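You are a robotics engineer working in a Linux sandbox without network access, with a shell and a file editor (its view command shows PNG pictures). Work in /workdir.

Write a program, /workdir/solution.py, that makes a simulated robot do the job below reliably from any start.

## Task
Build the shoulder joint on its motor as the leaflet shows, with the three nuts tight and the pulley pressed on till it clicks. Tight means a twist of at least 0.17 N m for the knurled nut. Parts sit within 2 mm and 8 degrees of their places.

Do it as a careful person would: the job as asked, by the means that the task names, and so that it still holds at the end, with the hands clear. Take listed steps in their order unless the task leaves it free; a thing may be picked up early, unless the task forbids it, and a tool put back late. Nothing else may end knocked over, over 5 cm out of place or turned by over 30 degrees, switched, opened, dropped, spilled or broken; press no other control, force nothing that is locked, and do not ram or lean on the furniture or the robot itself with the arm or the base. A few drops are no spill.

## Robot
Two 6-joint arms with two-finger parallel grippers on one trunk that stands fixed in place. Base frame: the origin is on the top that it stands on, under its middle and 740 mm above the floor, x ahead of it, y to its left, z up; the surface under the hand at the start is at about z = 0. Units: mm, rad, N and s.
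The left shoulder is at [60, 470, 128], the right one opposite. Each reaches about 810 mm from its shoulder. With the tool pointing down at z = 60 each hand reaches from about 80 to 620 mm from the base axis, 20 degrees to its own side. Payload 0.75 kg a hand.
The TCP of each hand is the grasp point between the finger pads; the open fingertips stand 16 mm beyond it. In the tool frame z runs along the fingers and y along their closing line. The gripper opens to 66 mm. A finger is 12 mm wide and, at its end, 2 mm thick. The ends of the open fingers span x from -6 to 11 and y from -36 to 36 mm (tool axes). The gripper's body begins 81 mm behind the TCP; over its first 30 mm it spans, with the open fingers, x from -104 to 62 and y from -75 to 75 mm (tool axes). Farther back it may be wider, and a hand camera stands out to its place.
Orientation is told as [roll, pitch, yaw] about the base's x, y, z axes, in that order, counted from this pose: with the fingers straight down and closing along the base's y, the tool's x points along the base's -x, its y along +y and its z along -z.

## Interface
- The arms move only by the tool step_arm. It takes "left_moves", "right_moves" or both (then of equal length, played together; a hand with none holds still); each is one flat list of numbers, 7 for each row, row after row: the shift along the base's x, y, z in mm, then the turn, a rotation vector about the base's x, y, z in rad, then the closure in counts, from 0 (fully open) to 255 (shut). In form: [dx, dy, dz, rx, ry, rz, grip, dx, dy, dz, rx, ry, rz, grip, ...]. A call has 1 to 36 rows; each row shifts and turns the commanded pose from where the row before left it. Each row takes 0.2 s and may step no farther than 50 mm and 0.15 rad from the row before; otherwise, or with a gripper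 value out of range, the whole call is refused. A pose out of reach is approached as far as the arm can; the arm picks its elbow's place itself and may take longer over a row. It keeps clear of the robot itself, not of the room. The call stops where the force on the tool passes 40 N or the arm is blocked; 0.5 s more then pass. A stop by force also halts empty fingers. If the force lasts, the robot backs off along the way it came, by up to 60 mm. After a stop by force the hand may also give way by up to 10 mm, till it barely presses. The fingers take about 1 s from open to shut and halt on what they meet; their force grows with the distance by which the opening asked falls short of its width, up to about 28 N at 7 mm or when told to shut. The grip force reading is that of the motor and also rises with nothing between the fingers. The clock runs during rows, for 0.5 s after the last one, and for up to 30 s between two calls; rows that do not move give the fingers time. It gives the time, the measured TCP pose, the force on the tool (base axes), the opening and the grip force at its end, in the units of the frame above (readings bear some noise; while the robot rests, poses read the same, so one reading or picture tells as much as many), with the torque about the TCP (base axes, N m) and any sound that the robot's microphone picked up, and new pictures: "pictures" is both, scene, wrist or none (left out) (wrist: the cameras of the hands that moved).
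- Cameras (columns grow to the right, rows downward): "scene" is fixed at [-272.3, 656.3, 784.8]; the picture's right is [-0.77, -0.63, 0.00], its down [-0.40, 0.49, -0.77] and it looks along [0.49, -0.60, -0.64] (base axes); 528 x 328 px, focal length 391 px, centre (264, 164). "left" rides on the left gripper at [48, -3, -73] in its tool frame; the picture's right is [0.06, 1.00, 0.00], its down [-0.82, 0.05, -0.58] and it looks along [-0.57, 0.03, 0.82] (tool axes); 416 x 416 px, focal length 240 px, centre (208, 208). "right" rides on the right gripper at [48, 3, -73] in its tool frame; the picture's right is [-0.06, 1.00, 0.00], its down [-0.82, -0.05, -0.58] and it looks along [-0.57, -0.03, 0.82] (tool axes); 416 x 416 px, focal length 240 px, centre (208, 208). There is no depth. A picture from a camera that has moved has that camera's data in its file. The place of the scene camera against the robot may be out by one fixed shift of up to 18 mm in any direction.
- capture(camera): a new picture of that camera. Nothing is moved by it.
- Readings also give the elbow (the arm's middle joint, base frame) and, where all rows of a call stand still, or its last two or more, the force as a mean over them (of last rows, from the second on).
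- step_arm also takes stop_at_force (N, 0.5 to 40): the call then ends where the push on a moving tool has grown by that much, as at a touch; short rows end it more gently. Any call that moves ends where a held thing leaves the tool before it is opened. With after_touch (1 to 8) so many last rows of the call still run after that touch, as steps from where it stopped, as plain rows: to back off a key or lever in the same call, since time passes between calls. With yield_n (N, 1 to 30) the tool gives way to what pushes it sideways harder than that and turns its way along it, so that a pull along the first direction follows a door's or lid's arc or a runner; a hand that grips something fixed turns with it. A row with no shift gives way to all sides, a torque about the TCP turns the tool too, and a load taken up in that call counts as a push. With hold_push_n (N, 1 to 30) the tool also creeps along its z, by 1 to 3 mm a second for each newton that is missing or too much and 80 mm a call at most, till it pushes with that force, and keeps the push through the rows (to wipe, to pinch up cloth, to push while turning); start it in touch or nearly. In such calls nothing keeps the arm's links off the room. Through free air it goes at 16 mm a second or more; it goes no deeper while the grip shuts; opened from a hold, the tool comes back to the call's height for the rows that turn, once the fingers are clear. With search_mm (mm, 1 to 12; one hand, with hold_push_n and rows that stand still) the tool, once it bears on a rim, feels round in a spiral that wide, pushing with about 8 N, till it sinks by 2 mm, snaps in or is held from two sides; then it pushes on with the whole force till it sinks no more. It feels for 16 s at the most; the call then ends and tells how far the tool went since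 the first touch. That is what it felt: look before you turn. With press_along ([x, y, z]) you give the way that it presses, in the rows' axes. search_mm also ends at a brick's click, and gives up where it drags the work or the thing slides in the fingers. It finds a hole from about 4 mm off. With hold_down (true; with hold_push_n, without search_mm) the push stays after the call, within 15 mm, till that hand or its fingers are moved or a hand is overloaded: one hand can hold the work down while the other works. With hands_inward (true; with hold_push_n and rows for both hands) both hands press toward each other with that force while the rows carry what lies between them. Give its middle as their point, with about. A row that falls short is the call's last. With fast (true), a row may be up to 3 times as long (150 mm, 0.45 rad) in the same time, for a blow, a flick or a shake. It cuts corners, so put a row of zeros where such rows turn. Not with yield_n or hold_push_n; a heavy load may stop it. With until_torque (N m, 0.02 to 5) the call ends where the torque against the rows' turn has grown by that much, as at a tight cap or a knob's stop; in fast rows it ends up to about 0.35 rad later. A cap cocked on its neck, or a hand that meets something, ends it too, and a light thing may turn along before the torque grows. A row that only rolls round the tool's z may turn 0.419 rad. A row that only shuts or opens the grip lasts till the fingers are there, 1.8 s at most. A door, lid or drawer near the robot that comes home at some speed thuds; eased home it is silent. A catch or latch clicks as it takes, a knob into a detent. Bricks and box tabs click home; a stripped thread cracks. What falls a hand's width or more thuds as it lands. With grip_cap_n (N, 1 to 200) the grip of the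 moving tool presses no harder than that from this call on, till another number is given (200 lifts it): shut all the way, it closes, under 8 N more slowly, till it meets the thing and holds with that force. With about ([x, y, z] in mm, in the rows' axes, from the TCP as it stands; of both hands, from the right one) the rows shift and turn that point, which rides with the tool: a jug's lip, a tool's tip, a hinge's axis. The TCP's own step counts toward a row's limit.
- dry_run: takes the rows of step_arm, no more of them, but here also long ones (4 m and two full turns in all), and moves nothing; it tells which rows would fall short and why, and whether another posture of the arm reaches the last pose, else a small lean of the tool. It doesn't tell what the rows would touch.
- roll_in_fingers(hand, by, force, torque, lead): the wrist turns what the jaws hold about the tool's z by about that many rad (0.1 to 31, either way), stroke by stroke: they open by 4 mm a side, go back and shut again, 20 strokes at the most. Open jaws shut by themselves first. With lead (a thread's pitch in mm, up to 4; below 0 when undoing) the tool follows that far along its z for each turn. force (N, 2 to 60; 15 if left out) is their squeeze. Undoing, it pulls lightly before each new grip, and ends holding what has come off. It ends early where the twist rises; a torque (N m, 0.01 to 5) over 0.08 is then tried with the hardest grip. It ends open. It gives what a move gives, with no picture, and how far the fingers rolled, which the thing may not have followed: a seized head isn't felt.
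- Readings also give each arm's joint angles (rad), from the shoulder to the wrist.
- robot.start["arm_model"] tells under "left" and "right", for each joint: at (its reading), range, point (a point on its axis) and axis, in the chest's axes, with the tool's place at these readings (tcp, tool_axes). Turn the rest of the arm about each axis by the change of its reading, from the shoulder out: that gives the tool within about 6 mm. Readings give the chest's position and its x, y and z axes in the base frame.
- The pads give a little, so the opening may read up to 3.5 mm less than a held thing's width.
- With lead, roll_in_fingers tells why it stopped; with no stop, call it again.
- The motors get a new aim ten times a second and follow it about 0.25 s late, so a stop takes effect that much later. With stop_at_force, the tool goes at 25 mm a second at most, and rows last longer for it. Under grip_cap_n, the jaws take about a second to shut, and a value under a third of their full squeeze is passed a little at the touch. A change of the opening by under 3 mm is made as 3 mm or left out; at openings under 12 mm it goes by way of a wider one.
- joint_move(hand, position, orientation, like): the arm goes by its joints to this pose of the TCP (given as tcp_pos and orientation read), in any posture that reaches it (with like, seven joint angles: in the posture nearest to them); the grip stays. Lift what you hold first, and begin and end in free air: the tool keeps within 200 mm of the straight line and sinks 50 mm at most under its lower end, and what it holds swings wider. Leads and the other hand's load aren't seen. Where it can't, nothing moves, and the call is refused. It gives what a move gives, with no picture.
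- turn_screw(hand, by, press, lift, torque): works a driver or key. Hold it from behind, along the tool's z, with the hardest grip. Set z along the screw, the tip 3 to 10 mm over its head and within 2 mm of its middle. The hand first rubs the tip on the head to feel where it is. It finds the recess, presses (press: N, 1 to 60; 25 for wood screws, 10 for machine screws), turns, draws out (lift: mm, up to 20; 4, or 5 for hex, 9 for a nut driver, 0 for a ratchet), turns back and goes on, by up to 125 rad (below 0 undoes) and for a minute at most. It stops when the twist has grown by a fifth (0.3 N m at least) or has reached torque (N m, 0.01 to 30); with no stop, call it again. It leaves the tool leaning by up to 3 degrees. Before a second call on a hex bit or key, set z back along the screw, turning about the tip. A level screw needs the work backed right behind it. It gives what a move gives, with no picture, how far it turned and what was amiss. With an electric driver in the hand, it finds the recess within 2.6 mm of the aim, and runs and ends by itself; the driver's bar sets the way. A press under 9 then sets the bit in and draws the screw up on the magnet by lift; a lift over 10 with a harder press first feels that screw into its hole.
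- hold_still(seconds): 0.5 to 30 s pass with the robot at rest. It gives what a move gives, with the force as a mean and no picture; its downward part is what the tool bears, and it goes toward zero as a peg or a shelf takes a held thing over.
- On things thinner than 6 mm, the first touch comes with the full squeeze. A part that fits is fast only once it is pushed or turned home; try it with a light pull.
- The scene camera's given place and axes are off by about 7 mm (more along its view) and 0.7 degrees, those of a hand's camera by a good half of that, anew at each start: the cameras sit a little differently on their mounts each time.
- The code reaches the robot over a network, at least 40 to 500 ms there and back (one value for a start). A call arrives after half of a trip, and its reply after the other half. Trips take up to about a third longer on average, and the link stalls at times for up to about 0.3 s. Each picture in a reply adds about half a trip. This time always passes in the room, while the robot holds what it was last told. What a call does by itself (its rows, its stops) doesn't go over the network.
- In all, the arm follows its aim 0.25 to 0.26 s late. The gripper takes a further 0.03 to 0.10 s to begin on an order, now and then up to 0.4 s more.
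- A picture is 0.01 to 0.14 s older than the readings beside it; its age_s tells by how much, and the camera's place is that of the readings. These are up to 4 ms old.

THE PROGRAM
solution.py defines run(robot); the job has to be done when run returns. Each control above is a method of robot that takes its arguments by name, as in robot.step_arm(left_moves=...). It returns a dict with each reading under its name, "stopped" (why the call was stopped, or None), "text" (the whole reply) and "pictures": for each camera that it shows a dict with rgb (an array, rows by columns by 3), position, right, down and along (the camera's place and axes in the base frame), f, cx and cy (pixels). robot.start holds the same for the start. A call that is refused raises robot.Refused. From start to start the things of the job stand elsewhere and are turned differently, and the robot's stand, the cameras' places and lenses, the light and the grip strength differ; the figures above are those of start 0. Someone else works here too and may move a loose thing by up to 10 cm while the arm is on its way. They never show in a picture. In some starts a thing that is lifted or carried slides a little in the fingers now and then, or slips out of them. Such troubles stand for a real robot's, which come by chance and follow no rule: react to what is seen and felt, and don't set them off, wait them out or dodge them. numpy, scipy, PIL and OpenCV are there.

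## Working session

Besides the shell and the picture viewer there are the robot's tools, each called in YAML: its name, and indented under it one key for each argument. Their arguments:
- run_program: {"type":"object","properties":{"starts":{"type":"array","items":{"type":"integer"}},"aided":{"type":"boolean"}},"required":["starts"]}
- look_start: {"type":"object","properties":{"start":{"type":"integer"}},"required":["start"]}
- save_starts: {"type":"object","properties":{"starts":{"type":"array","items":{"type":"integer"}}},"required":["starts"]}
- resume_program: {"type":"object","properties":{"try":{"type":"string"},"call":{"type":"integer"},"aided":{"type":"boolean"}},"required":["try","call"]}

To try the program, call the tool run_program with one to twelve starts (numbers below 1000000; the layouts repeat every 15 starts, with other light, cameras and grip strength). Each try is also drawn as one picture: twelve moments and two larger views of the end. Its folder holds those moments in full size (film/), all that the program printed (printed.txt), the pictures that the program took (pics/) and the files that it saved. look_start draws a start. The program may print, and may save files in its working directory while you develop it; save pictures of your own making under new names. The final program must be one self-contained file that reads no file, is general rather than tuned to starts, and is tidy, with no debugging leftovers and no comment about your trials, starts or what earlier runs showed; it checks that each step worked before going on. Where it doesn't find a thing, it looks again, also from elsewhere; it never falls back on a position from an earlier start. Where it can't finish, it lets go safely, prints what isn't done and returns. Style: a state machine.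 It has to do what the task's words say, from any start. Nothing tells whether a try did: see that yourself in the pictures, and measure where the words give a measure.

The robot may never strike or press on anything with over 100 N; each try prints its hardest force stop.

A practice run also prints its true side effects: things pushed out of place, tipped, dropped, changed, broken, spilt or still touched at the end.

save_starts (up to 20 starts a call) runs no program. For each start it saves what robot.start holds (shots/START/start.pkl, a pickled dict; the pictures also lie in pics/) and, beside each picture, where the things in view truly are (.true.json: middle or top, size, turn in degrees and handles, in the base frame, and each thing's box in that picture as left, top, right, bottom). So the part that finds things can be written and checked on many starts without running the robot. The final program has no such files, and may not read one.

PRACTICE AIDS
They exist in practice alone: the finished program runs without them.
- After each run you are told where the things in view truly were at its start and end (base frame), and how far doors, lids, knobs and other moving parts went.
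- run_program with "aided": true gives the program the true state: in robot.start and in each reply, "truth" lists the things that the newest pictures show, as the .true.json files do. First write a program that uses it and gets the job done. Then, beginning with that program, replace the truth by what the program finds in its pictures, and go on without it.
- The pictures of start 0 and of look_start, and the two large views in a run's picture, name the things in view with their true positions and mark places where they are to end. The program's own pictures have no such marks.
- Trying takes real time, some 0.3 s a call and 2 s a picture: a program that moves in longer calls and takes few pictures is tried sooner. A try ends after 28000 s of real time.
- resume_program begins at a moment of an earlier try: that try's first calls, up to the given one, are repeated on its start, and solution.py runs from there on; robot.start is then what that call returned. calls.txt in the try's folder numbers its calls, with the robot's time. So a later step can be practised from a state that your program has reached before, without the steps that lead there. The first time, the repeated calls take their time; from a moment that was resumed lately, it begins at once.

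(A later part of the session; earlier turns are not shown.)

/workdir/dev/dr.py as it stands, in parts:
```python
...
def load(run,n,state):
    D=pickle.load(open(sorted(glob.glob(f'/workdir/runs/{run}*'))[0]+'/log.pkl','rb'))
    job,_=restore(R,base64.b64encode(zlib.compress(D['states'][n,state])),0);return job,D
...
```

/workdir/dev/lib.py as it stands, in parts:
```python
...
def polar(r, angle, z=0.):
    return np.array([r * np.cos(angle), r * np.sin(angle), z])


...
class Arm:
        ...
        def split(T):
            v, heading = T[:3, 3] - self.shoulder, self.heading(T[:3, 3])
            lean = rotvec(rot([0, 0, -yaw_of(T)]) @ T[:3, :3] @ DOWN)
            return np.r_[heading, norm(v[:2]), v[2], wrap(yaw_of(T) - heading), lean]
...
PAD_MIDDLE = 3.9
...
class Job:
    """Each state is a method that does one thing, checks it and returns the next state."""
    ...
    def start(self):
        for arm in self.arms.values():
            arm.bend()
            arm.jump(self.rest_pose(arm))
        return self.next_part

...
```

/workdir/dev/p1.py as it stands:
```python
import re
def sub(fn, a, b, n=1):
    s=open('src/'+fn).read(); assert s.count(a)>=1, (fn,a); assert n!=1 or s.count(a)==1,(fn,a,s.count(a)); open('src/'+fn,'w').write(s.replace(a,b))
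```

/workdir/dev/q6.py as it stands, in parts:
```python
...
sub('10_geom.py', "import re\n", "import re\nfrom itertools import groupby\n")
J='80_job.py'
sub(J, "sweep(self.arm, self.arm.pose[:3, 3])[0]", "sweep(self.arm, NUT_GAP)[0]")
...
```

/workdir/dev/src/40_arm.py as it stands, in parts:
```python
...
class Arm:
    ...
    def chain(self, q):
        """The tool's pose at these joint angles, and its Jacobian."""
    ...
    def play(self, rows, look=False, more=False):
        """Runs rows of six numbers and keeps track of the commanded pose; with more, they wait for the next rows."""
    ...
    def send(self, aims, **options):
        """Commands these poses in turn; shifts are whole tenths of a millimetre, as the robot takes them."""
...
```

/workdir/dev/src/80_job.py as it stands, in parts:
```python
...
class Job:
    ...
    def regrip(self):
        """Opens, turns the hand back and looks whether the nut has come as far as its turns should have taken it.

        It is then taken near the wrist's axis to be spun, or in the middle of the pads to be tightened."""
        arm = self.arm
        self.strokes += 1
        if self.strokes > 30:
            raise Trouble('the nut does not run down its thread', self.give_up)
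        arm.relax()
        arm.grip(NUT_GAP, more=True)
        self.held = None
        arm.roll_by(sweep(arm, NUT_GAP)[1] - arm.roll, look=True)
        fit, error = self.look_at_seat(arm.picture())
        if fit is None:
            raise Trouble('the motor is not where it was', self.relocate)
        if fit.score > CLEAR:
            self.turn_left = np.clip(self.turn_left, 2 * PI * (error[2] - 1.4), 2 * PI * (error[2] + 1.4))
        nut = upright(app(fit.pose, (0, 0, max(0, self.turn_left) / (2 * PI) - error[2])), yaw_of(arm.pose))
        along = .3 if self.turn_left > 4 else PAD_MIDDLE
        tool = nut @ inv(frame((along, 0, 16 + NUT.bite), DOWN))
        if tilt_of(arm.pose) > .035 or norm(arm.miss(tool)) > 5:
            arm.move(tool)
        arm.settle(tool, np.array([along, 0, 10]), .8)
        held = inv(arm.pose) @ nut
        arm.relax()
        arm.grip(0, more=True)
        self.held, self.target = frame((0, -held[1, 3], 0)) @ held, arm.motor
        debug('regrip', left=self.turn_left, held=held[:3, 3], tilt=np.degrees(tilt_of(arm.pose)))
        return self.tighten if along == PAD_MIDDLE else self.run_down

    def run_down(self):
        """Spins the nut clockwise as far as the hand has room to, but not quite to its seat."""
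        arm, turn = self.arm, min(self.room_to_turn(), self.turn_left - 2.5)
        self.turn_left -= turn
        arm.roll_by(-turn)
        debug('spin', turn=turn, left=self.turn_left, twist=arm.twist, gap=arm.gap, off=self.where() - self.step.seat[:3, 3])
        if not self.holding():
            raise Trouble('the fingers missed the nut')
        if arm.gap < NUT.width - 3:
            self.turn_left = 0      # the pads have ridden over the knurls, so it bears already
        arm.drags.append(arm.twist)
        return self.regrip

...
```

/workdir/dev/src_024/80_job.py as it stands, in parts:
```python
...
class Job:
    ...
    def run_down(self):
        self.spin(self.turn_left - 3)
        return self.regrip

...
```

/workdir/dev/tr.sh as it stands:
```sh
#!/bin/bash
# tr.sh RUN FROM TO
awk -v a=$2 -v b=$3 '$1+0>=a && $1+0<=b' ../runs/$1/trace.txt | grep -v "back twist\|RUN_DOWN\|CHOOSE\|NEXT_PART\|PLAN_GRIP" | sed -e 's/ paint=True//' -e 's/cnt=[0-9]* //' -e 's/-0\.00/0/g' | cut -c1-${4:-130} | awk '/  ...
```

```bash
cd /workdir/dev; ls -d ../runs/*start3 ../runs/*start18 ../runs/*start33; for d in ../runs/*start3; do echo $d; head -8 $d/trace.txt | cut -c1-330; done; python3 - <<'E'
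import pickle,glob
for s in sorted(glob.glob('/workdir/shots/*/start.pkl'),key=lambda p:int(p.split('/')[-2])):
    d=pickle.load(open(s,'rb'))
    print(s.split('/')[-2], d['left_tcp_pos'], d['left_joint angles'], d['right_joint angles'])
d=pickle.load(open('/workdir/shots/3/start.pkl','rb'))
print(d['arm_model']['left'])
E
grep -n "bend" q*.py p*.py | head
```

```text
../runs/024_start3
../runs/027_start18
../runs/028_start18
../runs/029_start3
../runs/030_start33
../runs/031_start3
../runs/031_start33
../runs/024_start3
0 START orange cam t=0
2 NEXT_PART orange cam t=4.3
    3 step_arm says: stopped in row 1 (left hand): the arm was blocked; the commanded pose is now the measured one
  3 TROUBLE why=the left arm stopped short (stopped in row 1 (left hand): the arm was blocked; the commanded pose is now the measured one)
3 RECOVER orange cam t=6.3
  3 TROUBLE why=a pose is out of reach
3 RECOVER orange cam t=6.3
  3 TROUBLE why=a pose is out of reach
../runs/029_start3
0 START orange cam t=0
  2 TROUBLE why=the left arm did not get to its place
2 RECOVER roller t=3.4
  2 TROUBLE why=a pose is out of reach
2 RECOVER roller t=3.4
  2 TROUBLE why=a pose is out of reach
2 RECOVER roller t=3.4
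  2 TROUBLE why=a pose is out of reach
../runs/031_start3
0 START orange cam t=0
    1 step_arm says: stopped in row 10 (left hand): the arm was blocked; the commanded pose is now the measured one
  1 TROUBLE why=the left arm stopped short (stopped in row 10 (left hand): the arm was blocked; the commanded pose is now the measured one)
1 RECOVER hub t=3.2
1 START hub t=3.2
    2 step_arm says: left hand out of reach, approached as far as the arm can: row 1 (row 1: joint 3, 5 at its end (1 is at the shoulder); short by 8.0 mm and 0.0 rad)
  2 TROUBLE why=the left arm stopped short (out of reach)
2 RECOVER hub t=4.1
0 [395.2, 470.1, 202.0] [0.0, -0.065, 0.0, 1.733, -0.002, 1.491, 0.002] [0.496, -0.279, 0.0, 1.428, 0.0, 2.009, 0.492]
1 [394.3, 471.1, 201.8] [-0.003, -0.065, 0.0, 1.735, 0.0, 1.492, -0.005] [0.648, -0.087, 0.0, 1.346, -0.002, 1.901, 0.644]
2 [286.9, 27.0, 225.3] [1.098, 0.572, 0.0, 0.738, 0.002, 1.855, 1.089] [0.648, -0.14, 0.0, 1.63, 0.0, 1.67, 0.642]
3 [353.3, 30.6, 207.1] [0.983, 0.899, 0.0, 0.19, 0.002, 2.101, 0.976] [0.482, -0.012, 0.0, 1.587, -0.002, 1.587, 0.478]
4 [287.4, 19.0, 225.6] [1.103, 0.62, 0.0, 0.656, 0.002, 1.892, 1.094] [0.656, -0.073, 0.0, 1.454, 0.0, 1.78, 0.653]
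5 [287.1, 20.1, 225.7] [1.103, 0.613, 0.0, 0.668, 0.002, 1.885, 1.093] [0.592, 0.021, 0.0, 1.546, -0.002, 1.597, 0.585]
6 [287.1, 12.4, 225.4] [1.11, 0.663, 0.0, 0.576, 0.002, 1.925, 1.1] [0.148, -0.272, 0.0, 1.758, -0.002, 1.672, 0.147]
7 [280.4, 69.7, 269.9] [1.066, 0.415, 0.0, 0.846, 0.002, 1.901, 1.061] [0.44, 0.094, 0.0, 1.454, 0.0, 1.614, 0.436]
8 [317.8, 154.7, 227.0] [0.885, 0.178, 0.0, 1.346, 0.0, 1.639, 0.88] [0.899, 0.236, 0.0, 1.267, 0.002, 1.662, 0.892]
9 [288.3, 4.6, 225.8] [1.115, 0.742, 0.0, 0.431, 0.0, 1.991, 1.107] [0.138, 0.009, 0.0, 1.48, -0.002, 1.674, 0.136]
10 [286.9, 24.2, 225.5] [1.1, 0.588, 0.0, 0.712, 0.0, 1.866, 1.093] [0.475, -0.087, 0.0, 1.461, 0.002, 1.787, 0.473]
11 [320.5, 147.3, 226.5] [0.892, 0.204, 0.0, 1.311, 0.0, 1.648, 0.883] [0.895, 0.22, 0.0, 1.288, 0.002, 1.656, 0.888]
12 [337.6, 100.7, 225.8] [0.927, 0.393, 0.0, 1.033, 0.0, 1.74, 0.92] [0.867, 0.051, 0.0, 1.426, 0.002, 1.684, 0.86]
13 [347.6, 60.2, 225.9] [0.958, 0.592, 0.0, 0.705, 0.002, 1.869, 0.951] [0.672, -0.005, 0.0, 1.391, 0.0, 1.777, 0.667]
14 [394.7, 471.3, 202.4] [-0.003, -0.065, 0.0, 1.733, 0.002, 1.492, -0.005] [0.639, -0.124, 0.0, 1.328, -0.002, 1.955, 0.635]
{'at': [0.98175, 0.89937, 0.0, 0.19076, 0.00175, 2.10068, 0.97512], 'range': [[-3.05433, 3.05433], [-1.81514, 1.22173], [0.0, 0.0], [0.03491, 3.10669], [-3.05433, 3.05433], [-1.8326, 2.19911], [-3.05433, 3.05433]], 'point': [[60.0, 470.0, -48.0], [60.0, 470.0, 0.0], [60.0, 470.0, 0.0], [211.1, 243.9, 140.0], [309.6, 96.4, 232.5], [358.8, 22.7, 278.7], [355.8, 26.9, 174.1]], 'axis': [[0.0, 0.0, -1.0], [0.8315, 0.5555, 0.0], [0.0, 0.0, 0.0], [0.8315, 0.5555, 0.0], [-0.4926, 0.7373, -0.4624], [0.832, 0.5548, -0.0016], [0.0286, -0.04, 0.9988]], 'slides': [False, False, False, False, False, False, False], 'tcp': [353.2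, 30.7, 79.2], 'tool_axes': [[-0.9996, 0.0063, 0.0281], [0.0074, 0.9992, 0.0398], [-0.0278, 0.04, -0.9988]]}
q6.py:6:''', '''        """Draws the tool in if the elbow is nearly straight; going down first makes the elbow bend the right way."""
p5.py:29:    def bend(self):
p5.py:72:sub(J, "            arm.jump(self.rest_pose(arm))\n", "            arm.bend()\n            arm.jump(self.rest_pose(arm))\n")
```

```bash
cd /workdir/dev; python3 - <<'E'
import pickle
for r in ('024_start3','029_start3','027_start18','030_start33'):
    L=pickle.load(open(f'/workdir/runs/{r}/log.pkl','rb'))['log']
    print('=====',r)
    for l in L[:3]:
        a=l['args']; print(l['name'], str(a)[:230]); 
        print('   ',' | '.join(x for x in l['reply']['text'].split('\n') if not x.startswith(('right','chest','left_ft_t','left_fi','left_gr')))[:520])
E
sed -n 1,12p q6.py; sed -n 25,40p p5.py
```

```text
===== 024_start3
joint_move {'hand': 'left', 'position': [250.0, 300.0, 220.0], 'orientation': [0.0, 0.0, -0.73], 'like': [0.729745314513165, -0.3429051039899933, 0.0, 1.9498217220698713, -7.138149927019329e-05, 1.535513641400174, -0.0009223197298446221]}
    t: 2.8 | left_tcp_pos: [425.0, 123.9, 281.7] | left_orientation: [-0.009, -0.068, -0.684] | left_ft_force: [-6.1, 4.3, -7.9] | left_joint angles: [0.757, 0.838, 0.0, 0.021, 0.003, 2.217, 0.075] | left_elbow: [251.1, 289.9, 285.0]
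joint_move {'hand': 'right', 'position': [250.0, -300.0, 220.0], 'orientation': [0.0, 0.0, 0.73], 'like': [0.7300496660772705, -0.3429431961154292, 0.0, 1.9500420520038855, 9.555142862240316e-05, 1.5352528025033085, -0.0008034596852026022]}
    t: 4.3 | left_tcp_pos: [425.1, 124.0, 281.7] | left_orientation: [-0.009, -0.068, -0.683] | left_ft_force: [-5.9, 4.9, -7.4] | left_joint angles: [0.757, 0.836, 0.0, 0.021, 0.003, 2.217, 0.075] | left_elbow: [251.1, 289.9, 285.0]
step_arm {'left_moves': [0.0, 0.0, 0.0, 0.0, 0.0, 0.0, 194.23076923076923]}
    t: 6.3 | left_tcp_pos: [425.3, 124.2, 281.7] | left_orientation: [-0.007, -0.068, -0.683] | left_ft_force: [-3.6, 2.6, -3.4] | left_mean force: [-5.39, 4.32, -7.17] | left_joint angles: [0.757, 0.836, 0.0, 0.023, 0.003, 2.217, 0.075] | left_elbow: [251.1, 289.9, 285.0] | left joints allow a turn about the tool's z of: [0.0, 0.0] | stops so far: 1 | stopped in row 1 (left hand): the arm was blocked; the commanded pose is now the measured one
===== 029_start3
step_arm {'left_moves': [-11.103612061716614, 16.634596453863896, 0.0, 0.0, 0.0, 0.0, 0, -11.103612061716614, 16.634596453863896, 0.0, 0.0, 0.0, 0.0, 0, -11.103612061716614, 16.634596453863896, 0.0, 0.0, 0.0, 0.0, 0, -11.103612061716614, 1
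    t: 1.5 | left_tcp_pos: [348.2, 37.5, 216.7] | left_orientation: [0.042, 0.03, -0.005] | left_ft_force: [-3.5, 4.5, -4.6] | left_joint angles: [0.983, 0.967, 0.0, 0.016, 0.003, 2.213, 0.976] | left_elbow: [216.1, 236.9, 249.0] | left joints allow a turn about the tool's z of: [4.014, -2.094]
joint_move {'hand': 'left', 'position': [250.0, 300.0, 220.0], 'orientation': [0.0, 0.0, -0.73], 'like': [0.729745314513165, -0.3429051039899933, 0.0, 1.9498217220698713, -7.138149927019329e-05, 1.535513641400174, -0.0009223197298446221]}
    t: 3.4 | left_tcp_pos: [429.0, 121.7, 267.1] | left_orientation: [-0.009, -0.038, -0.686] | left_ft_force: [-7.3, 6.8, -11.0] | left_joint angles: [0.754, 0.866, 0.0, 0.021, 0.007, 2.217, 0.072] | left_elbow: [254.9, 287.0, 277.1]
step_arm {'left_moves': [-1.3, 1.4, 8.2, -0.022226279651885297, -0.02497135341287603, 0.0003928253960095029, 0, -4.4, 7.2, -1.9, 0.006698505797167186, 0.009288296063217261, -0.0027363787064875176, 0, -13.2, 13.7, -4.4, 0.002896427866025675
    t: 6.8 | left_tcp_pos: [429.1, 122.0, 267.3] | left_orientation: [-0.007, -0.04, -0.687] | left_ft_force: [-4.8, 3.7, -4.4] | left_joint angles: [0.754, 0.866, 0.0, 0.021, 0.005, 2.217, 0.07] | left_elbow: [254.9, 287.0, 277.1] | left hand out of reach, approached as far as the arm can: row 10 (row 10: the arm would meet the robot's body; short by 7.0 mm and 0.0 rad) | left joints allow a turn about the tool's z of: [0.0, 0.0] | stops so far: 1 | stopped in row 11 (left hand): the arm was blocked; the commanded pos
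===== 027_start18
joint_move {'hand': 'left', 'position': [250.0, 300.0, 220.0], 'orientation': [0.0, 0.0, -0.73], 'like': [0.7296345606664285, -0.3426473571178283, 0.0, 1.9497720184472829, 2.9112063489679858e-05, 1.535496560965348, -0.001177657225225513]}
    t: 2.0 | left_tcp_pos: [249.6, 297.9, 215.9] | left_orientation: [0.002, 0.021, -0.731] | left_ft_force: [4.4, -5.2, 4.2] | left_joint angles: [0.738, -0.325, 0.0, 1.948, -0.002, 1.539, 0.007] | left_elbow: [31.0, 495.9, 431.0]
joint_move {'hand': 'right', 'position': [250.0, -300.0, 220.0], 'orientation': [0.0, 0.0, 0.73], 'like': [0.7298625427469144, -0.34271366033184386, 0.0, 1.949509169076794, 3.59185779848814e-05, 1.5355348855357684, -0.0010030233374877615]}
    t: 3.5 | left_tcp_pos: [249.5, 298.2, 215.7] | left_orientation: [0.002, 0.021, -0.731] | left_ft_force: [3.7, -5.0, 2.2] | left_joint angles: [0.738, -0.325, 0.0, 1.95, -0.002, 1.539, 0.007] | left_elbow: [31.0, 497.0, 430.8]
step_arm {'left_moves': [0.0, 0.0, 0.0, 0.0, 0.0, 0.0, 194.23076923076923, 0.0, 0.0, 0.0, 0.0, 0.0, 0.0, 194.23076923076923], 'pictures': 'wrist'}
    t: 5.2 | left_tcp_pos: [249.7, 298.6, 215.5] | left_orientation: [0.004, 0.021, -0.733] | left_ft_force: [3.7, -5.1, 2.4] | left_mean force: [3.26, -4.38, 1.88] | left_joint angles: [0.737, -0.326, 0.0, 1.951, -0.003, 1.539, 0.003] | left_elbow: [31.0, 497.0, 430.8] | left joints allow a turn about the tool's z of: [2.967, -2.967]
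===== 030_start33
step_arm {'left_moves': [-8.956873909875792, 17.88223726949697, 0.0, 0.0, 0.0, 0.0, 0, -8.956873909875792, 17.88223726949697, 0.0, 0.0, 0.0, 0.0, 0, -8.956873909875792, 17.88223726949697, 0.0, 0.0, 0.0, 0.0, 0, -8.956873909875792, 17.88223
    t: 1.4 | left_tcp_pos: [250.8, 85.2, 224.1] | left_orientation: [0.023, 0.012, -0.007] | left_ft_force: [4.5, -9.4, 3.6] | left_joint angles: [1.11, 0.262, 0.0, 1.237, 0.002, 1.669, 1.101] | left_elbow: [120.1, 349.1, 401.9] | left joints allow a turn about the tool's z of: [4.014, -1.92]
joint_move {'hand': 'left', 'position': [250.0, 300.0, 220.0], 'orientation': [0.0, 0.0, -0.73], 'like': [0.7300259255156442, -0.3428955291180139, 0.0, 1.9497499861939183, 6.667299877555841e-05, 1.5354177163012677, -0.0008411838800782797]}
    t: 2.9 | left_tcp_pos: [249.3, 298.0, 215.6] | left_orientation: [0.001, 0.021, -0.731] | left_ft_force: [3.9, -4.1, 2.6] | left_joint angles: [0.738, -0.326, 0.0, 1.95, -0.002, 1.539, 0.007] | left_elbow: [31.0, 497.1, 431.0]
joint_move {'hand': 'right', 'position': [250.0, -300.0, 220.0], 'orientation': [0.0, 0.0, 0.73], 'like': [0.72997413786025, -0.3429191413710066, 0.0, 1.9497667088912907, 8.171415535215387e-05, 1.5355879576735816, -0.000800474884104248]}
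    t: 4.4 | left_tcp_pos: [249.0, 298.3, 215.3] | left_orientation: [0.001, 0.021, -0.733] | left_ft_force: [3.2, -4.8, 2.2] | left_joint angles: [0.738, -0.326, 0.0, 1.951, -0.002, 1.538, 0.005] | left_elbow: [30.1, 496.9, 431.0]
from p1 import sub
# start-up, wall
sub('40_arm.py', '''        """Draws the tool in towards the shoulder if the elbow is nearly straight."""
        if self.q[2] < .8:
            self.play([np.r_[polar(-20, self.heading(self.reading[:3, 3])), 0, 0, 0]] * 4)
''', '''        """Draws the tool in if the elbow is nearly straight; going down first makes the elbow bend the right way."""
        if self.q[2] < .8:
            heading = self.heading(self.reading[:3, 3])
            self.play([np.r_[polar(-inward, heading, up), 0, 0, 0] for inward, up in [(0, -8)] * 5 + [(20, 8)] * 5])
''')
sub('40_arm.py', "WALL = -515.", "WALL = -505.")
sub('70_plan.py', "    if norm((wrist - arm.shoulder)[:2]) < 230:\n        try:\n            as_read = arm.chain(arm.joints(raised(T, 8)))[0]\n        except Trouble:\n            return np.inf\n",
            self.aim = self.reading
            raise Trouble(f'the {self.hand} arm did not get to its place')
        self.astray = False

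    def bend(self):
        """Draws the tool in towards the shoulder if the elbow is nearly straight."""
        if self.q[2] < .8:
            self.play([np.r_[polar(-20, self.heading(self.reading[:3, 3])), 0, 0, 0]] * 4)
''')
sub('40_arm.py', '''    def relax(self):
        """Stops pressing on whatever the tool touches."""
        self.nudge([np.zeros(6)])
''', '''    def relax(self):
        """Begins the next move by no longer pressing on whatever the tool touches."""
        self.nudge([np.zeros(6)], more=True)
''')
```

View /workdir/runs/031_start3/film.png

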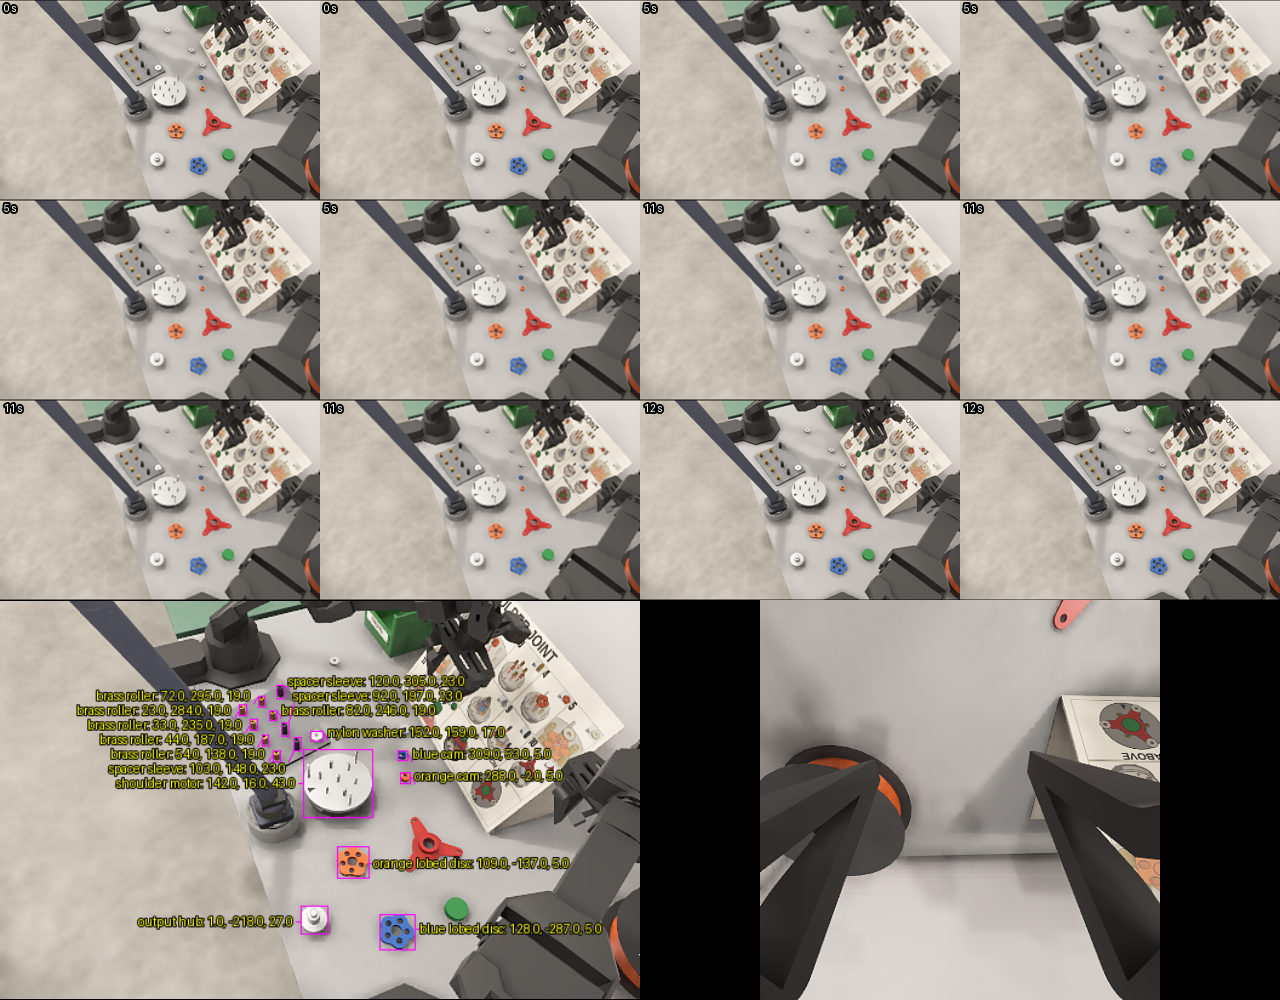

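```bash
cd /workdir/dev; cat > q7.py <<'E'
from p1 import sub
sub('40_arm.py', '''        """Draws the tool in if the elbow is nearly straight; going down first makes the elbow bend the right way."""
        if self.q[2] < .8:
            heading = self.heading(self.reading[:3, 3])
            self.play([np.r_[polar(-inward, heading, up), 0, 0, 0] for inward, up in [(0, -8)] * 5 + [(20, 8)] * 5])
''', '''        """Folds an elbow that is nearly straight; tipping the tool along with it makes it fold the right way."""
        if self.q[2] < .5:
            steps = [(0, 0, .14, 0, 0, 0)] + [(0, -.06, .16, 0, 0, 0)] + [(0, -.14, .2, 0, -.14, 0)] * 3
            self.send([self.chain(q)[0] for q in self.q + np.cumsum(steps, axis=0)])
''')
E
python3 q7.py; cat > x10.py <<'E'
_run = run
def run(robot):
    if 'truth' in robot.start:
        _start = Job.start
        def start(self):
            self.todo = []; _start(self); return self.report
        Job.start = start
    _run(robot)
E
X=x10.py python3 res.py 99; ./tr.sh 031_start34 14 50 150
```

```text
  17 stock items=[('orange disc', 10, -94, 0.89, 0.0), ('blue disc', 50, -259, 0.87, 0.0), ('pulley', 301, -322, 0.86, 0.0), ('cover', 216, -189, 0.85
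17 FIND_PINS hub t=67.4
  17 TROUBLE why=the hub's pins cannot be seen where it stands
17 RECOVER hub t=67.4
17 PLAN_RELAY hub t=67.4
  19 choose kind=hub cost=60.03 at=[107.96 -335.38 21.94] roll=-0.01 lean=0.30
  19 relay at=[150.00 -275.00 0.00] ok=True
19 APPROACH hub t=73.2
  20 refit score=0.05 d=[15.06 4.83 0.17 -0.04 0.07 0.00] z=0.13
  20 TROUBLE why=the hub is not as it was seen
20 RECOVER hub t=83.8
21 RESUME hub t=86.2
21 SURVEY hub t=86.2
  27 stock items=[('orange disc', 10, -94, 0.88, 0.0), ('pulley', 300, -322, 0.87, 0.0), ('blue disc', 50, -259, 0.86, 0.0), ('cover', 216, -189, 0.85
27 FIND_PINS hub t=119.5
  29 pins score=0.73 turn=68.65 margin=0.36
  30 choose kind=hub cost=28.83 at=[168.60 -338.56 21.19] roll=-0.23 lean=0.14
30 APPROACH hub t=129.5
  31 refit score=0.67 d=[0.33 -0.45 0.35 0.03 -0.02 0.00] z=-0.46
31 TAKE hub t=141.0
  32 refit score=0.66 d=[-0.35 -0.05 -0.24 0.02 -0.02 0.00] z=-0.70
  33 take off=[0.35 0.27 -0.04]
  34 held score=0.58 d=[0.38 0.20 -0.38 0.12 -0.14 0.00] gap=20.70
34 CARRY hub t=148.4
  34 HUB TAKEN 
46 SURVEY sleeve t=189.8
```

run_program:
  starts: [3,9]
  aided: true

```text
start 3: the program ran to its end; ended at 5 s after 3 calls; force stops 0; side effects: none; picture: runs/032_start3/film.png
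truly, at the start (base frame, mm): shoulder motor middle [142.0, 16.0, 43.0], turned -90.0 degrees; brass roller middle [23.0, 284.0, 19.0], turned -78.0 degrees; brass roller middle [33.0, 235.0, 19.0], turned -78.0 degrees; brass roller middle [44.0, 187.0, 19.0], turned -78.0 degrees; brass roller middle [54.0, 138.0, 19.0], turned -78.0 degrees; brass roller middle [72.0, 295.0, 19.0], turned -78.0 degrees; brass roller middle [82.0, 246.0, 19.0], turned -78.0 degrees; spacer sleeve middle [92.0, 197.0, 23.0], turned -78.0 degrees; spacer sleeve middle [103.0, 148.0, 23.0], turned -78.0 degrees; spacer sleeve middle [120.0, 305.0, 23.0], turned -78.0 degrees; nylon washer middle [152.0, 159.0, 17.0], turned -78.0 degrees; orange cam middle [288.0, -2.0, 5.0], turned -99.0 degrees; orange lobed disc middle [109.0, -137.0, 5.0], turned -116.0 degrees; blue cam middle [309.0, 53.0, 5.0], turned -88.0 degrees; blue lobed disc middle [128.0, -287.0, 5.0], turned -100.0 degrees; output hub middle [1.0, -218.0, 27.0], turned -88.0 degrees
truly, at the end (base frame, mm): shoulder motor middle [142.0, 16.0, 43.0], turned -90.0 degrees; brass roller middle [23.0, 284.0, 19.0], turned -78.0 degrees; brass roller middle [33.0, 235.0, 19.0], turned -78.0 degrees; brass roller middle [44.0, 187.0, 19.0], turned -78.0 degrees; brass roller middle [54.0, 138.0, 19.0], turned -78.0 degrees; brass roller middle [72.0, 295.0, 19.0], turned -78.0 degrees; brass roller middle [82.0, 246.0, 19.0], turned -78.0 degrees; spacer sleeve middle [92.0, 197.0, 23.0], turned -78.0 degrees; spacer sleeve middle [103.0, 148.0, 23.0], turned -78.0 degrees; spacer sleeve middle [120.0, 305.0, 23.0], turned -78.0 degrees; nylon washer middle [152.0, 159.0, 17.0], turned -78.0 degrees; orange cam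 middle [288.0, -2.0, 5.0], turned -99.0 degrees; orange lobed disc middle [109.0, -137.0, 5.0], turned -116.0 degrees; blue cam middle [309.0, 53.0, 5.0], turned -88.0 degrees; blue lobed disc middle [128.0, -287.0, 5.0], turned -100.0 degrees; output hub middle [1.0, -218.0, 27.0], turned -88.0 degrees
The joint is built.
done 0 real 5

start 9: the program ran to its end; ended at 6 s after 3 calls; force stops 0; side effects: none; picture: runs/032_start9/film.png
truly, at the start (base frame, mm): shoulder motor middle [200.0, -16.0, 43.0], turned -70.0 degrees; brass roller middle [29.0, 295.0, 19.0], turned -101.0 degrees; brass roller middle [19.0, 246.0, 19.0], turned -101.0 degrees; brass roller middle [9.0, 197.0, 19.0], turned -101.0 degrees; brass roller middle [-1.0, 148.0, 19.0], turned -101.0 degrees; brass roller middle [78.0, 286.0, 19.0], turned -101.0 degrees; brass roller middle [68.0, 237.0, 19.0], turned -101.0 degrees; spacer sleeve middle [58.0, 188.0, 23.0], turned -101.0 degrees; spacer sleeve middle [48.0, 139.0, 23.0], turned -101.0 degrees; spacer sleeve middle [127.0, 276.0, 23.0], turned -101.0 degrees; nylon washer middle [97.0, 129.0, 17.0], turned -101.0 degrees; orange cam middle [208.0, 101.0, 5.0], turned -66.0 degrees; orange lobed disc middle [9.0, -124.0, 5.0], turned -109.0 degrees; blue cam middle [279.0, 106.0, 5.0], turned -57.0 degrees; blue lobed disc middle [27.0, -278.0, 5.0], turned -76.0 degrees; output hub middle [231.0, -378.0, 27.0], turned -108.0 degrees
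truly, at the end (base frame, mm): shoulder motor middle [200.0, -16.0, 43.0], turned -70.0 degrees; brass roller middle [29.0, 295.0, 19.0], turned -101.0 degrees; brass roller middle [19.0, 246.0, 19.0], turned -101.0 degrees; brass roller middle [9.0, 197.0, 19.0], turned -101.0 degrees; brass roller middle [-1.0, 148.0, 19.0], turned -101.0 degrees; brass roller middle [78.0, 286.0, 19.0], turned -101.0 degrees; brass roller middle [68.0, 237.0, 19.0], turned -101.0 degrees; spacer sleeve middle [58.0, 188.0, 23.0], turned -101.0 degrees; spacer sleeve middle [48.0, 139.0, 23.0], turned -101.0 degrees; spacer sleeve middle [127.0, 276.0, 23.0], turned -101.0 degrees; nylon washer middle [97.0, 129.0, 17.0], turned -101.0 degrees; orange cam middle [208.0, 101.0, 5.0], turned -66.0 degrees; orange lobed disc middle [9.0, -124.0, 5.0], turned -109.0 degrees; blue cam middle [279.0, 106.0, 5.0], turned -57.0 degrees; blue lobed disc middle [27.0, -278.0, 5.0], turned -76.0 degrees; output hub middle [231.0, -378.0, 27.0], turned -108.0 degrees
The joint is built.
done 0 real 6
```

```bash
cd /workdir/dev; python3 - <<'E'
import pickle,glob
for r in sorted(glob.glob('/workdir/runs/032*')):
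    L=pickle.load(open(f'{r}/log.pkl','rb'))['log']
    print('=====',r)
    for l in L[:3]:
        print(l['name'],' | '.join(x for x in l['reply']['text'].split('\n') if not x.startswith(('right','chest','left_ft_t','left_fi','left_gr')))[:420])
E
```

```text
===== /workdir/runs/032_start3
step_arm t: 1.7 | left_tcp_pos: [318.2, 80.6, 195.4] | left_orientation: [0.043, 0.03, -0.007] | left_ft_force: [6.3, -10.3, 3.0] | left_joint angles: [0.984, 0.426, 0.0, 1.082, 0.002, 1.684, 0.976] | left_elbow: [159.1, 320.9, 376.0] | left joints allow a turn about the tool's z of: [4.014, -1.92]
joint_move t: 3.6 | left_tcp_pos: [249.9, 298.0, 215.5] | left_orientation: [0.002, 0.021, -0.73] | left_ft_force: [3.9, -4.8, 3.1] | left_joint angles: [0.737, -0.325, 0.0, 1.948, -0.002, 1.539, 0.007] | left_elbow: [30.9, 496.0, 431.1]
joint_move t: 5.0 | left_tcp_pos: [249.6, 298.5, 215.5] | left_orientation: [0.002, 0.021, -0.73] | left_ft_force: [3.1, -5.1, 3.2] | left_joint angles: [0.737, -0.326, 0.0, 1.951, -0.002, 1.539, 0.005] | left_elbow: [31.1, 497.0, 431.0]
===== /workdir/runs/032_start9
step_arm t: 1.7 | left_tcp_pos: [249.8, 81.2, 195.6] | left_orientation: [0.026, 0.016, -0.003] | left_ft_force: [3.0, -8.3, 2.0] | left_joint angles: [1.115, 0.274, 0.0, 1.314, 0.003, 1.583, 1.11] | left_elbow: [121.1, 345.3, 401.0] | left joints allow a turn about the tool's z of: [4.014, -1.92]
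joint_move t: 3.6 | left_tcp_pos: [249.9, 298.4, 215.5] | left_orientation: [0.002, 0.017, -0.732] | left_ft_force: [4.0, -4.8, 2.2] | left_joint angles: [0.737, -0.328, 0.0, 1.951, -0.002, 1.536, 0.005] | left_elbow: [30.0, 497.0, 431.2]
joint_move t: 5.4 | left_tcp_pos: [249.6, 298.7, 215.1] | left_orientation: [0.002, 0.017, -0.732] | left_ft_force: [3.1, -4.4, 2.3] | left_joint angles: [0.735, -0.328, 0.0, 1.955, -0.002, 1.536, 0.003] | left_elbow: [30.0, 497.0, 431.2]
```

```bash
cd /workdir/dev; n=$(grep -n "CATCH_THREAD" ../runs/031_start33/trace.txt | head -1 | cut -d: -f1); tail -n +$n ../runs/031_start33/trace.txt | grep -v "RUN_DOWN\|REGRIP\|motor score\|check score" | cut -c1-110 | sed -e 's/-0\.00/0/g' | awk '!/ regrip /' | head -70; echo; for s in 31 34 0 40; do echo == $s; grep -h "MOTOR MOVED\| spin " ../runs/031_start$s/trace.txt | cut -c1-90 | head -20; done
```

```text
127 CATCH_THREAD nut t=337.1
  128 wind off=[-0.05 -0.31 6.52] twist=0.09 Fz=3.50
  129 wind off=[-0.21 -0.26 6.53] twist=0.16 Fz=7.10
  130 wind off=[-0.21 -0.28 6.52] twist=0.11 Fz=5.70
  131 pull rose=0.06 Fz=-10.40
  134 spin turn=1.31 left=36.46 twist=0.15 gap=23.30 off=[-1.45 -0.26 5.76]
  137 spin turn=1.30 left=35.16 twist=0.19 gap=23.80 off=[-1.58 -0.64 5.94]
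  140 spin turn=1.29 left=33.87 twist=0.17 gap=23.10 off=[-1.71 -0.65 5.71]
  144 spin turn=1.29 left=32.59 twist=0.14 gap=23.80 off=[-1.62 -0.31 5.57]
  149 spin turn=1.30 left=31.29 twist=0.15 gap=23.30 off=[-1.78 -0.22 6.01]
  152 spin turn=1.29 left=30.00 twist=0.12 gap=23.80 off=[-1.41 0.31 5.13]
  155 spin turn=1.30 left=28.70 twist=0.16 gap=23.50 off=[-1.40 0.25 4.85]
  160 spin turn=1.29 left=27.41 twist=0.11 gap=23.70 off=[-1.87 -0.22 4.65]
  162 spin turn=1.29 left=26.12 twist=0.14 gap=23.70 off=[-1.94 -0.44 4.68]
  167 spin turn=1.29 left=24.83 twist=0.13 gap=23.40 off=[-2.05 -0.44 4.45]
  169 spin turn=1.29 left=23.53 twist=0.15 gap=23.80 off=[-1.83 -0.02 4.23]
  173 spin turn=1.30 left=22.23 twist=0.14 gap=23.10 off=[-2.10 0.09 4.86]
  176 spin turn=1.29 left=20.94 twist=0.15 gap=23.90 off=[-2.16 -0.39 4.12]
  179 spin turn=1.30 left=19.65 twist=0.14 gap=23.10 off=[-1.91 -0.16 3.42]
  183 spin turn=1.29 left=18.36 twist=0.16 gap=23.90 off=[-1.79 0.10 3.34]
  185 spin turn=1.29 left=17.06 twist=0.12 gap=23.10 off=[-2.50 -1.41 3.06]
  187 spin turn=1.29 left=15.77 twist=0.10 gap=23.80 off=[-2.17 -0.61 3.15]
  190 spin turn=1.29 left=14.48 twist=0.15 gap=23.30 off=[-2.33 -0.77 2.82]
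  192 spin turn=1.29 left=13.19 twist=0.15 gap=23.80 off=[-2.17 -0.37 2.39]
  194 spin turn=1.29 left=11.90 twist=0.16 gap=23.40 off=[-2.50 -1.41 2.36]
  201 spin turn=1.30 left=10.61 twist=0.15 gap=23.70 off=[-2.02 0.48 2.27]
  204 spin turn=1.30 left=9.31 twist=0.09 gap=23.70 off=[-2.19 -0.38 1.72]
  206 spin turn=1.29 left=8.01 twist=0.09 gap=23.30 off=[-2.05 0.10 1.75]
  208 spin turn=1.29 left=6.73 twist=0.10 gap=23.90 off=[-2.05 0.51 1.94]
  211 spin turn=1.29 left=5.44 twist=0.16 gap=23.10 off=[-2.30 -0.51 1.53]
  214 spin turn=1.29 left=4.15 twist=0.16 gap=23.80 off=[-2.24 -0.19 1.20]
  217 spin turn=1.29 left=2.86 twist=0.15 gap=23.30 off=[-2.02 -0.08 0.78]
219 TIGHTEN nut t=526.3
  220 turn twist=-0.01 raw=0.14 left=2.56 gap=23.80 off=[-1.68 -0.33 0.63] roll=2.08
  221 turn twist=-0.02 raw=0.13 left=2.26 gap=23.80 off=[-1.83 -0.33 0.61] roll=1.79
  222 turn twist=-0.03 raw=0.12 left=1.96 gap=23.80 off=[-1.97 -0.44 0.56] roll=1.48
  223 turn twist=0.00 raw=0.15 left=1.66 gap=23.80 off=[-2.13 -0.21 0.54] roll=1.19
226 TIGHTEN nut t=537.7
  227 turn twist=-0.03 raw=0.12 left=1.36 gap=23.80 off=[-1.76 -0.19 0.62] roll=2.10
  228 turn twist=0.00 raw=0.15 left=1.06 gap=23.80 off=[-2.07 -0.34 0.81] roll=1.81
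  229 turn twist=-0.02 raw=0.13 left=0.76 gap=23.80 off=[-2.04 -0.36 0.59] roll=1.51
  230 turn twist=-0.01 raw=0.14 left=0.46 gap=23.70 off=[-2.06 -0.10 1.02] roll=1.21
233 TIGHTEN nut t=548.8
  234 turn twist=0.13 raw=0.28 left=0.16 gap=23.40 off=[-1.42 -0.55 -0.23] roll=2.10
  235 turn twist=0.14 raw=0.29 left=0.08 gap=23.40 off=[-1.51 -0.74 -0.34] roll=2.03
  236 turn twist=0.19 raw=0.34 left=0 gap=23.40 off=[-1.61 -0.78 -0.34] roll=1.96
  237 turn twist=0.20 raw=0.35 left=-0.08 gap=23.40 off=[-1.71 -0.77 -0.44] roll=1.89
  238 turn twist=0.27 raw=0.42 left=-0.16 gap=23.40 off=[-1.75 -0.82 -0.42] roll=1.83
  239 turn twist=0.20 raw=0.35 left=-0.24 gap=23.50 off=[-2.08 -0.22 -0.22] roll=1.75
  240 turn twist=0.28 raw=0.43 left=-0.32 gap=23.70 off=[-2.42 0.27 -0.10] roll=1.69
  241 turn twist=0.23 raw=0.38 left=-0.40 gap=23.90 off=[-2.54 0.39 -0.11] roll=1.62
241 RELEASE nut t=561.0
242 CHECK nut t=564.8
  242 MOTOR MOVED 
242 TICK_OFF nut t=564.8
242 NEXT_PART  t=564.8
242 FINISH  t=564.8
243 REPORT  t=569.5

== 31
  147 spin turn=3.58 left=33.55 twist=0.12 gap=23.20 off=[0.66 -0.11 5.31]
  151 spin turn=3.60 left=29.95 twist=0.11 gap=23.20 off=[0.48 0.29 4.55]
  153 spin turn=3.60 left=26.35 twist=0.14 gap=23.20 off=[0.42 0.22 4.26]
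  157 spin turn=3.59 left=22.76 twist=0.16 gap=23.20 off=[0.39 1.09 2.97]
  160 spin turn=3.60 left=19.16 twist=0.13 gap=23.60 off=[0.25 -0.20 3.29]
  162 spin turn=3.59 left=15.57 twist=0.13 gap=23.90 off=[-0.02 0.30 2.93]
  166 spin turn=3.60 left=11.97 twist=0.15 gap=23.90 off=[-0.05 0.57 2.39]
  169 spin turn=3.60 left=8.38 twist=0.16 gap=23.20 off=[-0.18 -0.20 1.54]
  171 spin turn=3.60 left=4.78 twist=0.14 gap=23.20 off=[-0.72 -0.41 1.11]
  177 spin turn=2.28 left=2.50 twist=0.13 gap=23.20 off=[-1.15 -0.27 0.62]
  192 MOTOR MOVED 
== 34
  140 spin turn=1.60 left=36.17 twist=0.13 gap=23.20 off=[-0.63 -0.77 4.94]
  142 spin turn=1.59 left=34.58 twist=0.15 gap=23.20 off=[-0.55 -1.25 4.50]
  145 spin turn=1.59 left=32.99 twist=0.15 gap=23.20 off=[-0.21 -0.64 4.65]
  147 spin turn=1.59 left=31.40 twist=0.15 gap=23.20 off=[-0.32 -0.66 4.22]
  149 spin turn=1.59 left=29.80 twist=0.13 gap=23.20 off=[-0.64 -0.94 4.04]
  151 spin turn=1.60 left=28.21 twist=0.17 gap=23.20 off=[-0.66 -0.69 3.97]
  155 spin turn=1.60 left=26.61 twist=0.15 gap=23.20 off=[-0.20 -0.53 3.65]
  157 spin turn=1.59 left=25.01 twist=0.16 gap=23.20 off=[0.02 -0.39 3.14]
  159 spin turn=1.60 left=23.42 twist=0.17 gap=23.20 off=[-0.61 -0.90 2.80]
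  162 spin turn=1.59 left=21.83 twist=0.12 gap=23.20 off=[-0.87 -1.05 2.28]
  165 spin turn=1.59 left=20.23 twist=0.15 gap=23.20 off=[-0.44 -0.40 1.70]
  167 spin turn=1.59 left=18.64 twist=0.18 gap=23.20 off=[-0.21 -0.24 1.93]
  170 spin turn=1.60 left=17.04 twist=0.15 gap=23.20 off=[0.03 -0.17 1.66]
  173 spin turn=1.59 left=15.46 twist=0.17 gap=23.20 off=[-0.42 -0.76 1.61]
  175 spin turn=1.59 left=13.86 twist=0.13 gap=23.20 off=[-0.51 0.19 1.27]
  177 spin turn=1.59 left=12.27 twist=0.13 gap=23.20 off=[-0.89 -0.38 1.16]
  180 spin turn=1.60 left=10.67 twist=0.15 gap=23.20 off=[-0.87 -0.18 0.70]
  183 spin turn=1.59 left=9.08 twist=0.15 gap=23.20 off=[-1.03 -0.17 0.30]
  186 spin turn=1.59 left=7.49 twist=0.17 gap=23.20 off=[-1.22 0.11 0.22]
  188 spin turn=1.59 left=5.90 twist=0.17 gap=23.20 off=[-1.59 -0.34 0.26]
== 0
  139 spin turn=4.79 left=32.31 twist=0.14 gap=23.20 off=[0.47 0.05 5.11]
  141 spin turn=4.80 left=27.52 twist=0.14 gap=23.20 off=[0.74 0.22 4.47]
  145 spin turn=4.81 left=22.71 twist=0.11 gap=23.40 off=[1.31 0.71 4.23]
  147 spin turn=4.80 left=17.91 twist=0.07 gap=23.20 off=[0.93 0.60 3.00]
  150 spin turn=4.80 left=13.11 twist=0.06 gap=23.20 off=[0.98 1.18 2.31]
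  156 spin turn=4.82 left=8.29 twist=0.11 gap=23.70 off=[0.33 0.47 1.22]
  159 spin turn=4.81 left=3.48 twist=0.11 gap=23.80 off=[0.22 0.37 1.04]
  183 MOTOR MOVED 
== 40
  144 spin turn=3.19 left=34.07 twist=0.14 gap=24.10 off=[-0.21 -0.27 5.36]
  147 spin turn=3.19 left=30.88 twist=0.08 gap=24.10 off=[0.11 -0.50 4.60]
  150 spin turn=3.19 left=27.69 twist=0.12 gap=24.10 off=[0.27 -0.31 4.49]
  152 spin turn=3.20 left=24.49 twist=0.14 gap=24.10 off=[0.02 -0.44 4.45]
  155 spin turn=3.19 left=21.30 twist=0.10 gap=24.10 off=[-0.74 -0.77 3.92]
  158 spin turn=3.19 left=18.11 twist=0.09 gap=23.70 off=[-1.41 -0.44 3.20]
  162 spin turn=3.19 left=14.92 twist=0.08 gap=23.70 off=[-0.94 -0.39 2.60]
  166 spin turn=3.19 left=11.72 twist=0.13 gap=23.30 off=[-1.52 -0.19 1.97]
  168 spin turn=3.19 left=8.53 twist=0.14 gap=23.30 off=[-1.58 -0.14 1.61]
  171 spin turn=3.20 left=5.34 twist=0.12 gap=23.30 off=[-1.73 -0.02 0.85]
  174 spin turn=2.84 left=2.50 twist=0.23 gap=23.30 off=[-1.04 -0.02 0.26]
```

```bash
cd /workdir/dev; for d in ../runs/031_start*; do echo -n "$(basename $d): "; grep " turn " $d/trace.txt | sed -e 's/.*twist=\([-0-9.]*\) raw.*left=\([-0-9.]*\) .*/\1@\2/' | tr '\n' ' ' | sed -e 's/0\././g' | cut -c1-330; echo; done; grep -h "choose kind=hub\|relay at\|pins" ../runs/031*/trace.txt | grep -v TROUBLE | cut -c1-110
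```

```text
031_start0: .00@3.18 .04@2.88 .03@2.58 -.03@2.28 -.03@1.98 .04@1.68 -.02@1.38 -.04@1.08 -.01@.78 .05@.48 .02@.18 .06@-.12 .09@-.42 .15@-.50 .23@-.58 .26@-.66 .21@-.74 .19@-.82 

031_start26: .05@3.27 .02@2.97 .08@2.67 .08@2.37 .05@2.07 .02@1.77 -.02@1.47 .08@1.17 .06@.87 .05@.57 .07@.27 .09@-.03 .15@-.11 .19@-.19 .19@-.27 .24@-.35 .28@-.43 .33@-.51 .34@-.59 

031_start3: 
031_start31: .01@2.20 -.03@1.90 .04@1.60 -.05@1.30 .01@1.00 -.03@.70 .01@.40 .07@.10 .21@-.20 .15@-.28 .21@-.36 .30@-.44 

031_start32: -.01@3.24 -.02@2.94 -.02@2.64 -.06@2.34 -.11@2.04 -.04@1.74 -.03@1.44 -.04@1.14 -.04@.84 -.01@.54 .06@.24 .15@-.06 .22@-.14 .22@-.22 .23@-.30 .17@-.38 

031_start33: -.01@2.56 -.02@2.26 -.03@1.96 .00@1.66 -.03@1.36 .00@1.06 -.02@.76 -.01@.46 .13@.16 .14@.08 .19@-.00 .20@-.08 .27@-.16 .20@-.24 .28@-.32 .23@-.40 

031_start34: -.01@2.40 -.02@2.10 -.03@1.80 -.07@1.50 -.03@1.20 -.02@.90 .01@.60 .01@.30 .08@.00 .19@-.30 .20@-.38 .28@-.46 .27@-.54 .22@-.62 

031_start35: .00@3.26 -.02@2.96 .01@2.66 -.01@2.36 .00@2.06 -.04@1.76 -.01@1.46 .01@1.16 .02@.86 .01@.56 .05@.26 .10@-.04 .15@-.12 .18@-.20 .30@-.28 .25@-.36 .24@-.44 .21@-.52 

031_start37: .03@3.25 .01@2.95 -.02@2.65 .01@2.35 .02@2.05 -.04@1.75 .02@1.45 -.02@1.15 -.01@.85 .00@.55 .02@.25 .06@-.05 .22@-.35 .27@-.43 .18@-.51 .21@-.59 

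031_start38: -.07@3.24 -.05@2.94 -.04@2.64 -.06@2.34 -.05@2.04 -.06@1.74 -.04@1.44 -.04@1.14 -.07@.84 -.05@.54 -.04@.24 .16@-.06 .13@-.14 .16@-.22 .21@-.30 .24@-.38 .25@-.46 .27@-.54 .11@-.62 

031_start40: .04@2.20 .18@1.90 .31@1.82 .17@1.74 .20@1.66 .18@1.58 

031_start42: .02@3.24 -.04@2.94 .01@2.64 -.02@2.34 .00@2.04 .01@1.74 -.05@1.44 .00@1.14 .02@.84 .07@.54 .04@.24 .14@-.06 .17@-.14 .18@-.22 .18@-.30 .25@-.38 .23@-.46 .18@-.54 .17@-.62 

  20 pins score=0.76 turn=57.95 margin=0.35
  21 choose kind=hub cost=0.73 at=[-14.64 -253.81 21.80] roll=-0.36 lean=0.00
  19 pins score=0.72 turn=60.27 margin=0.18
  20 choose kind=hub cost=41.01 at=[129.67 -315.81 21.50] roll=-0.12 lean=0.14
  19 choose kind=hub cost=42.83 at=[5.33 -317.16 21.92] roll=-0.13 lean=0.21
  19 relay at=[130.00 -155.00 0.00] ok=True
  29 pins score=0.63 turn=55.09 margin=0.21
  30 choose kind=hub cost=0.38 at=[129.23 -155.32 21.17] roll=-0.22 lean=0.00
  21 pins score=0.72 turn=55.38 margin=0.09
  23 pins score=0.71 turn=55.09 margin=0.14
  24 choose kind=hub cost=0.21 at=[10.23 -254.03 21.75] roll=-0.13 lean=0.00
  20 pins score=0.71 turn=56.44 margin=0.19
  21 choose kind=hub cost=0.28 at=[3.91 -217.75 21.84] roll=-0.10 lean=0.00
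  19 choose kind=hub cost=60.03 at=[107.96 -335.38 21.94] roll=-0.01 lean=0.30
  19 relay at=[150.00 -275.00 0.00] ok=True
  29 pins score=0.73 turn=68.65 margin=0.36
  30 choose kind=hub cost=28.83 at=[168.60 -338.56 21.19] roll=-0.23 lean=0.14
  20 pins score=0.60 turn=52.52 margin=0.18
  21 choose kind=hub cost=14.77 at=[199.06 -382.68 23.30] roll=-0.20 lean=0.07
  21 pins score=0.75 turn=49.66 margin=0.20
  22 choose kind=hub cost=0.77 at=[7.27 -274.71 22.02] roll=0.25 lean=0.00
  18 pins score=0.73 turn=0.21 margin=0.25
  19 choose kind=hub cost=35.95 at=[170.00 -342.98 21.61] roll=0.36 lean=0.14
  20 choose kind=hub cost=65.51 at=[103.13 -335.45 22.15] roll=0.33 lean=0.30
  20 relay at=[290.00 -315.00 0.00] ok=True
  30 pins score=0.57 turn=28.94 margin=0.26
  31 choose kind=hub cost=1.12 at=[289.37 -314.20 22.95] roll=0.25 lean=0.00
  19 choose kind=hub cost=42.01 at=[109.97 -319.46 21.96] roll=0.01 lean=0.21
  19 relay at=[130.00 -215.00 0.00] ok=True
  29 pins score=0.66 turn=34.16 margin=0.33
  30 choose kind=hub cost=0.68 at=[129.20 -214.19 21.68] roll=0.33 lean=0.00
```

```bash
cd /workdir/dev; for d in ../runs/030_*; do echo -n "$(basename $d) "; tail -1 $d/printed.txt | tr '\n' ' '; grep -o "t=[0-9.]*$" $d/trace.txt | tail -1; done; python3 - <<'E'
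from p1 import sub
sub('80_job.py','if self.strokes > 30:','if self.strokes > 50:')
sub('80_job.py','along = .3 if self.turn_left > 4 else PAD_MIDDLE','along = .3 if self.turn_left > 4.2 else PAD_MIDDLE')
sub('80_job.py','self.turn_left - 2.5)','self.turn_left - 3)')
E
```

```text
030_start30 done 20 real 3965 t=1295.7
030_start31 done 18 real 5076 t=1422.1
030_start32 done 18 real 5795 t=1372.5
030_start33 done 18 real 5412 t=1228.8
030_start34 done 11 real 1454 t=879.5
030_start35 done 18 real 5199 t=1367.3
030_start37 done 18 real 3623 t=1215.3
030_start38 done 20 real 3518 t=1214.3
030_start40 done 11 real 1390 t=830.5
030_start41 done 20 real 5795 t=1410.6
030_start42 done 11 real 1347 t=822.8
030_start43 done 20 real 4009 t=1324.2
```

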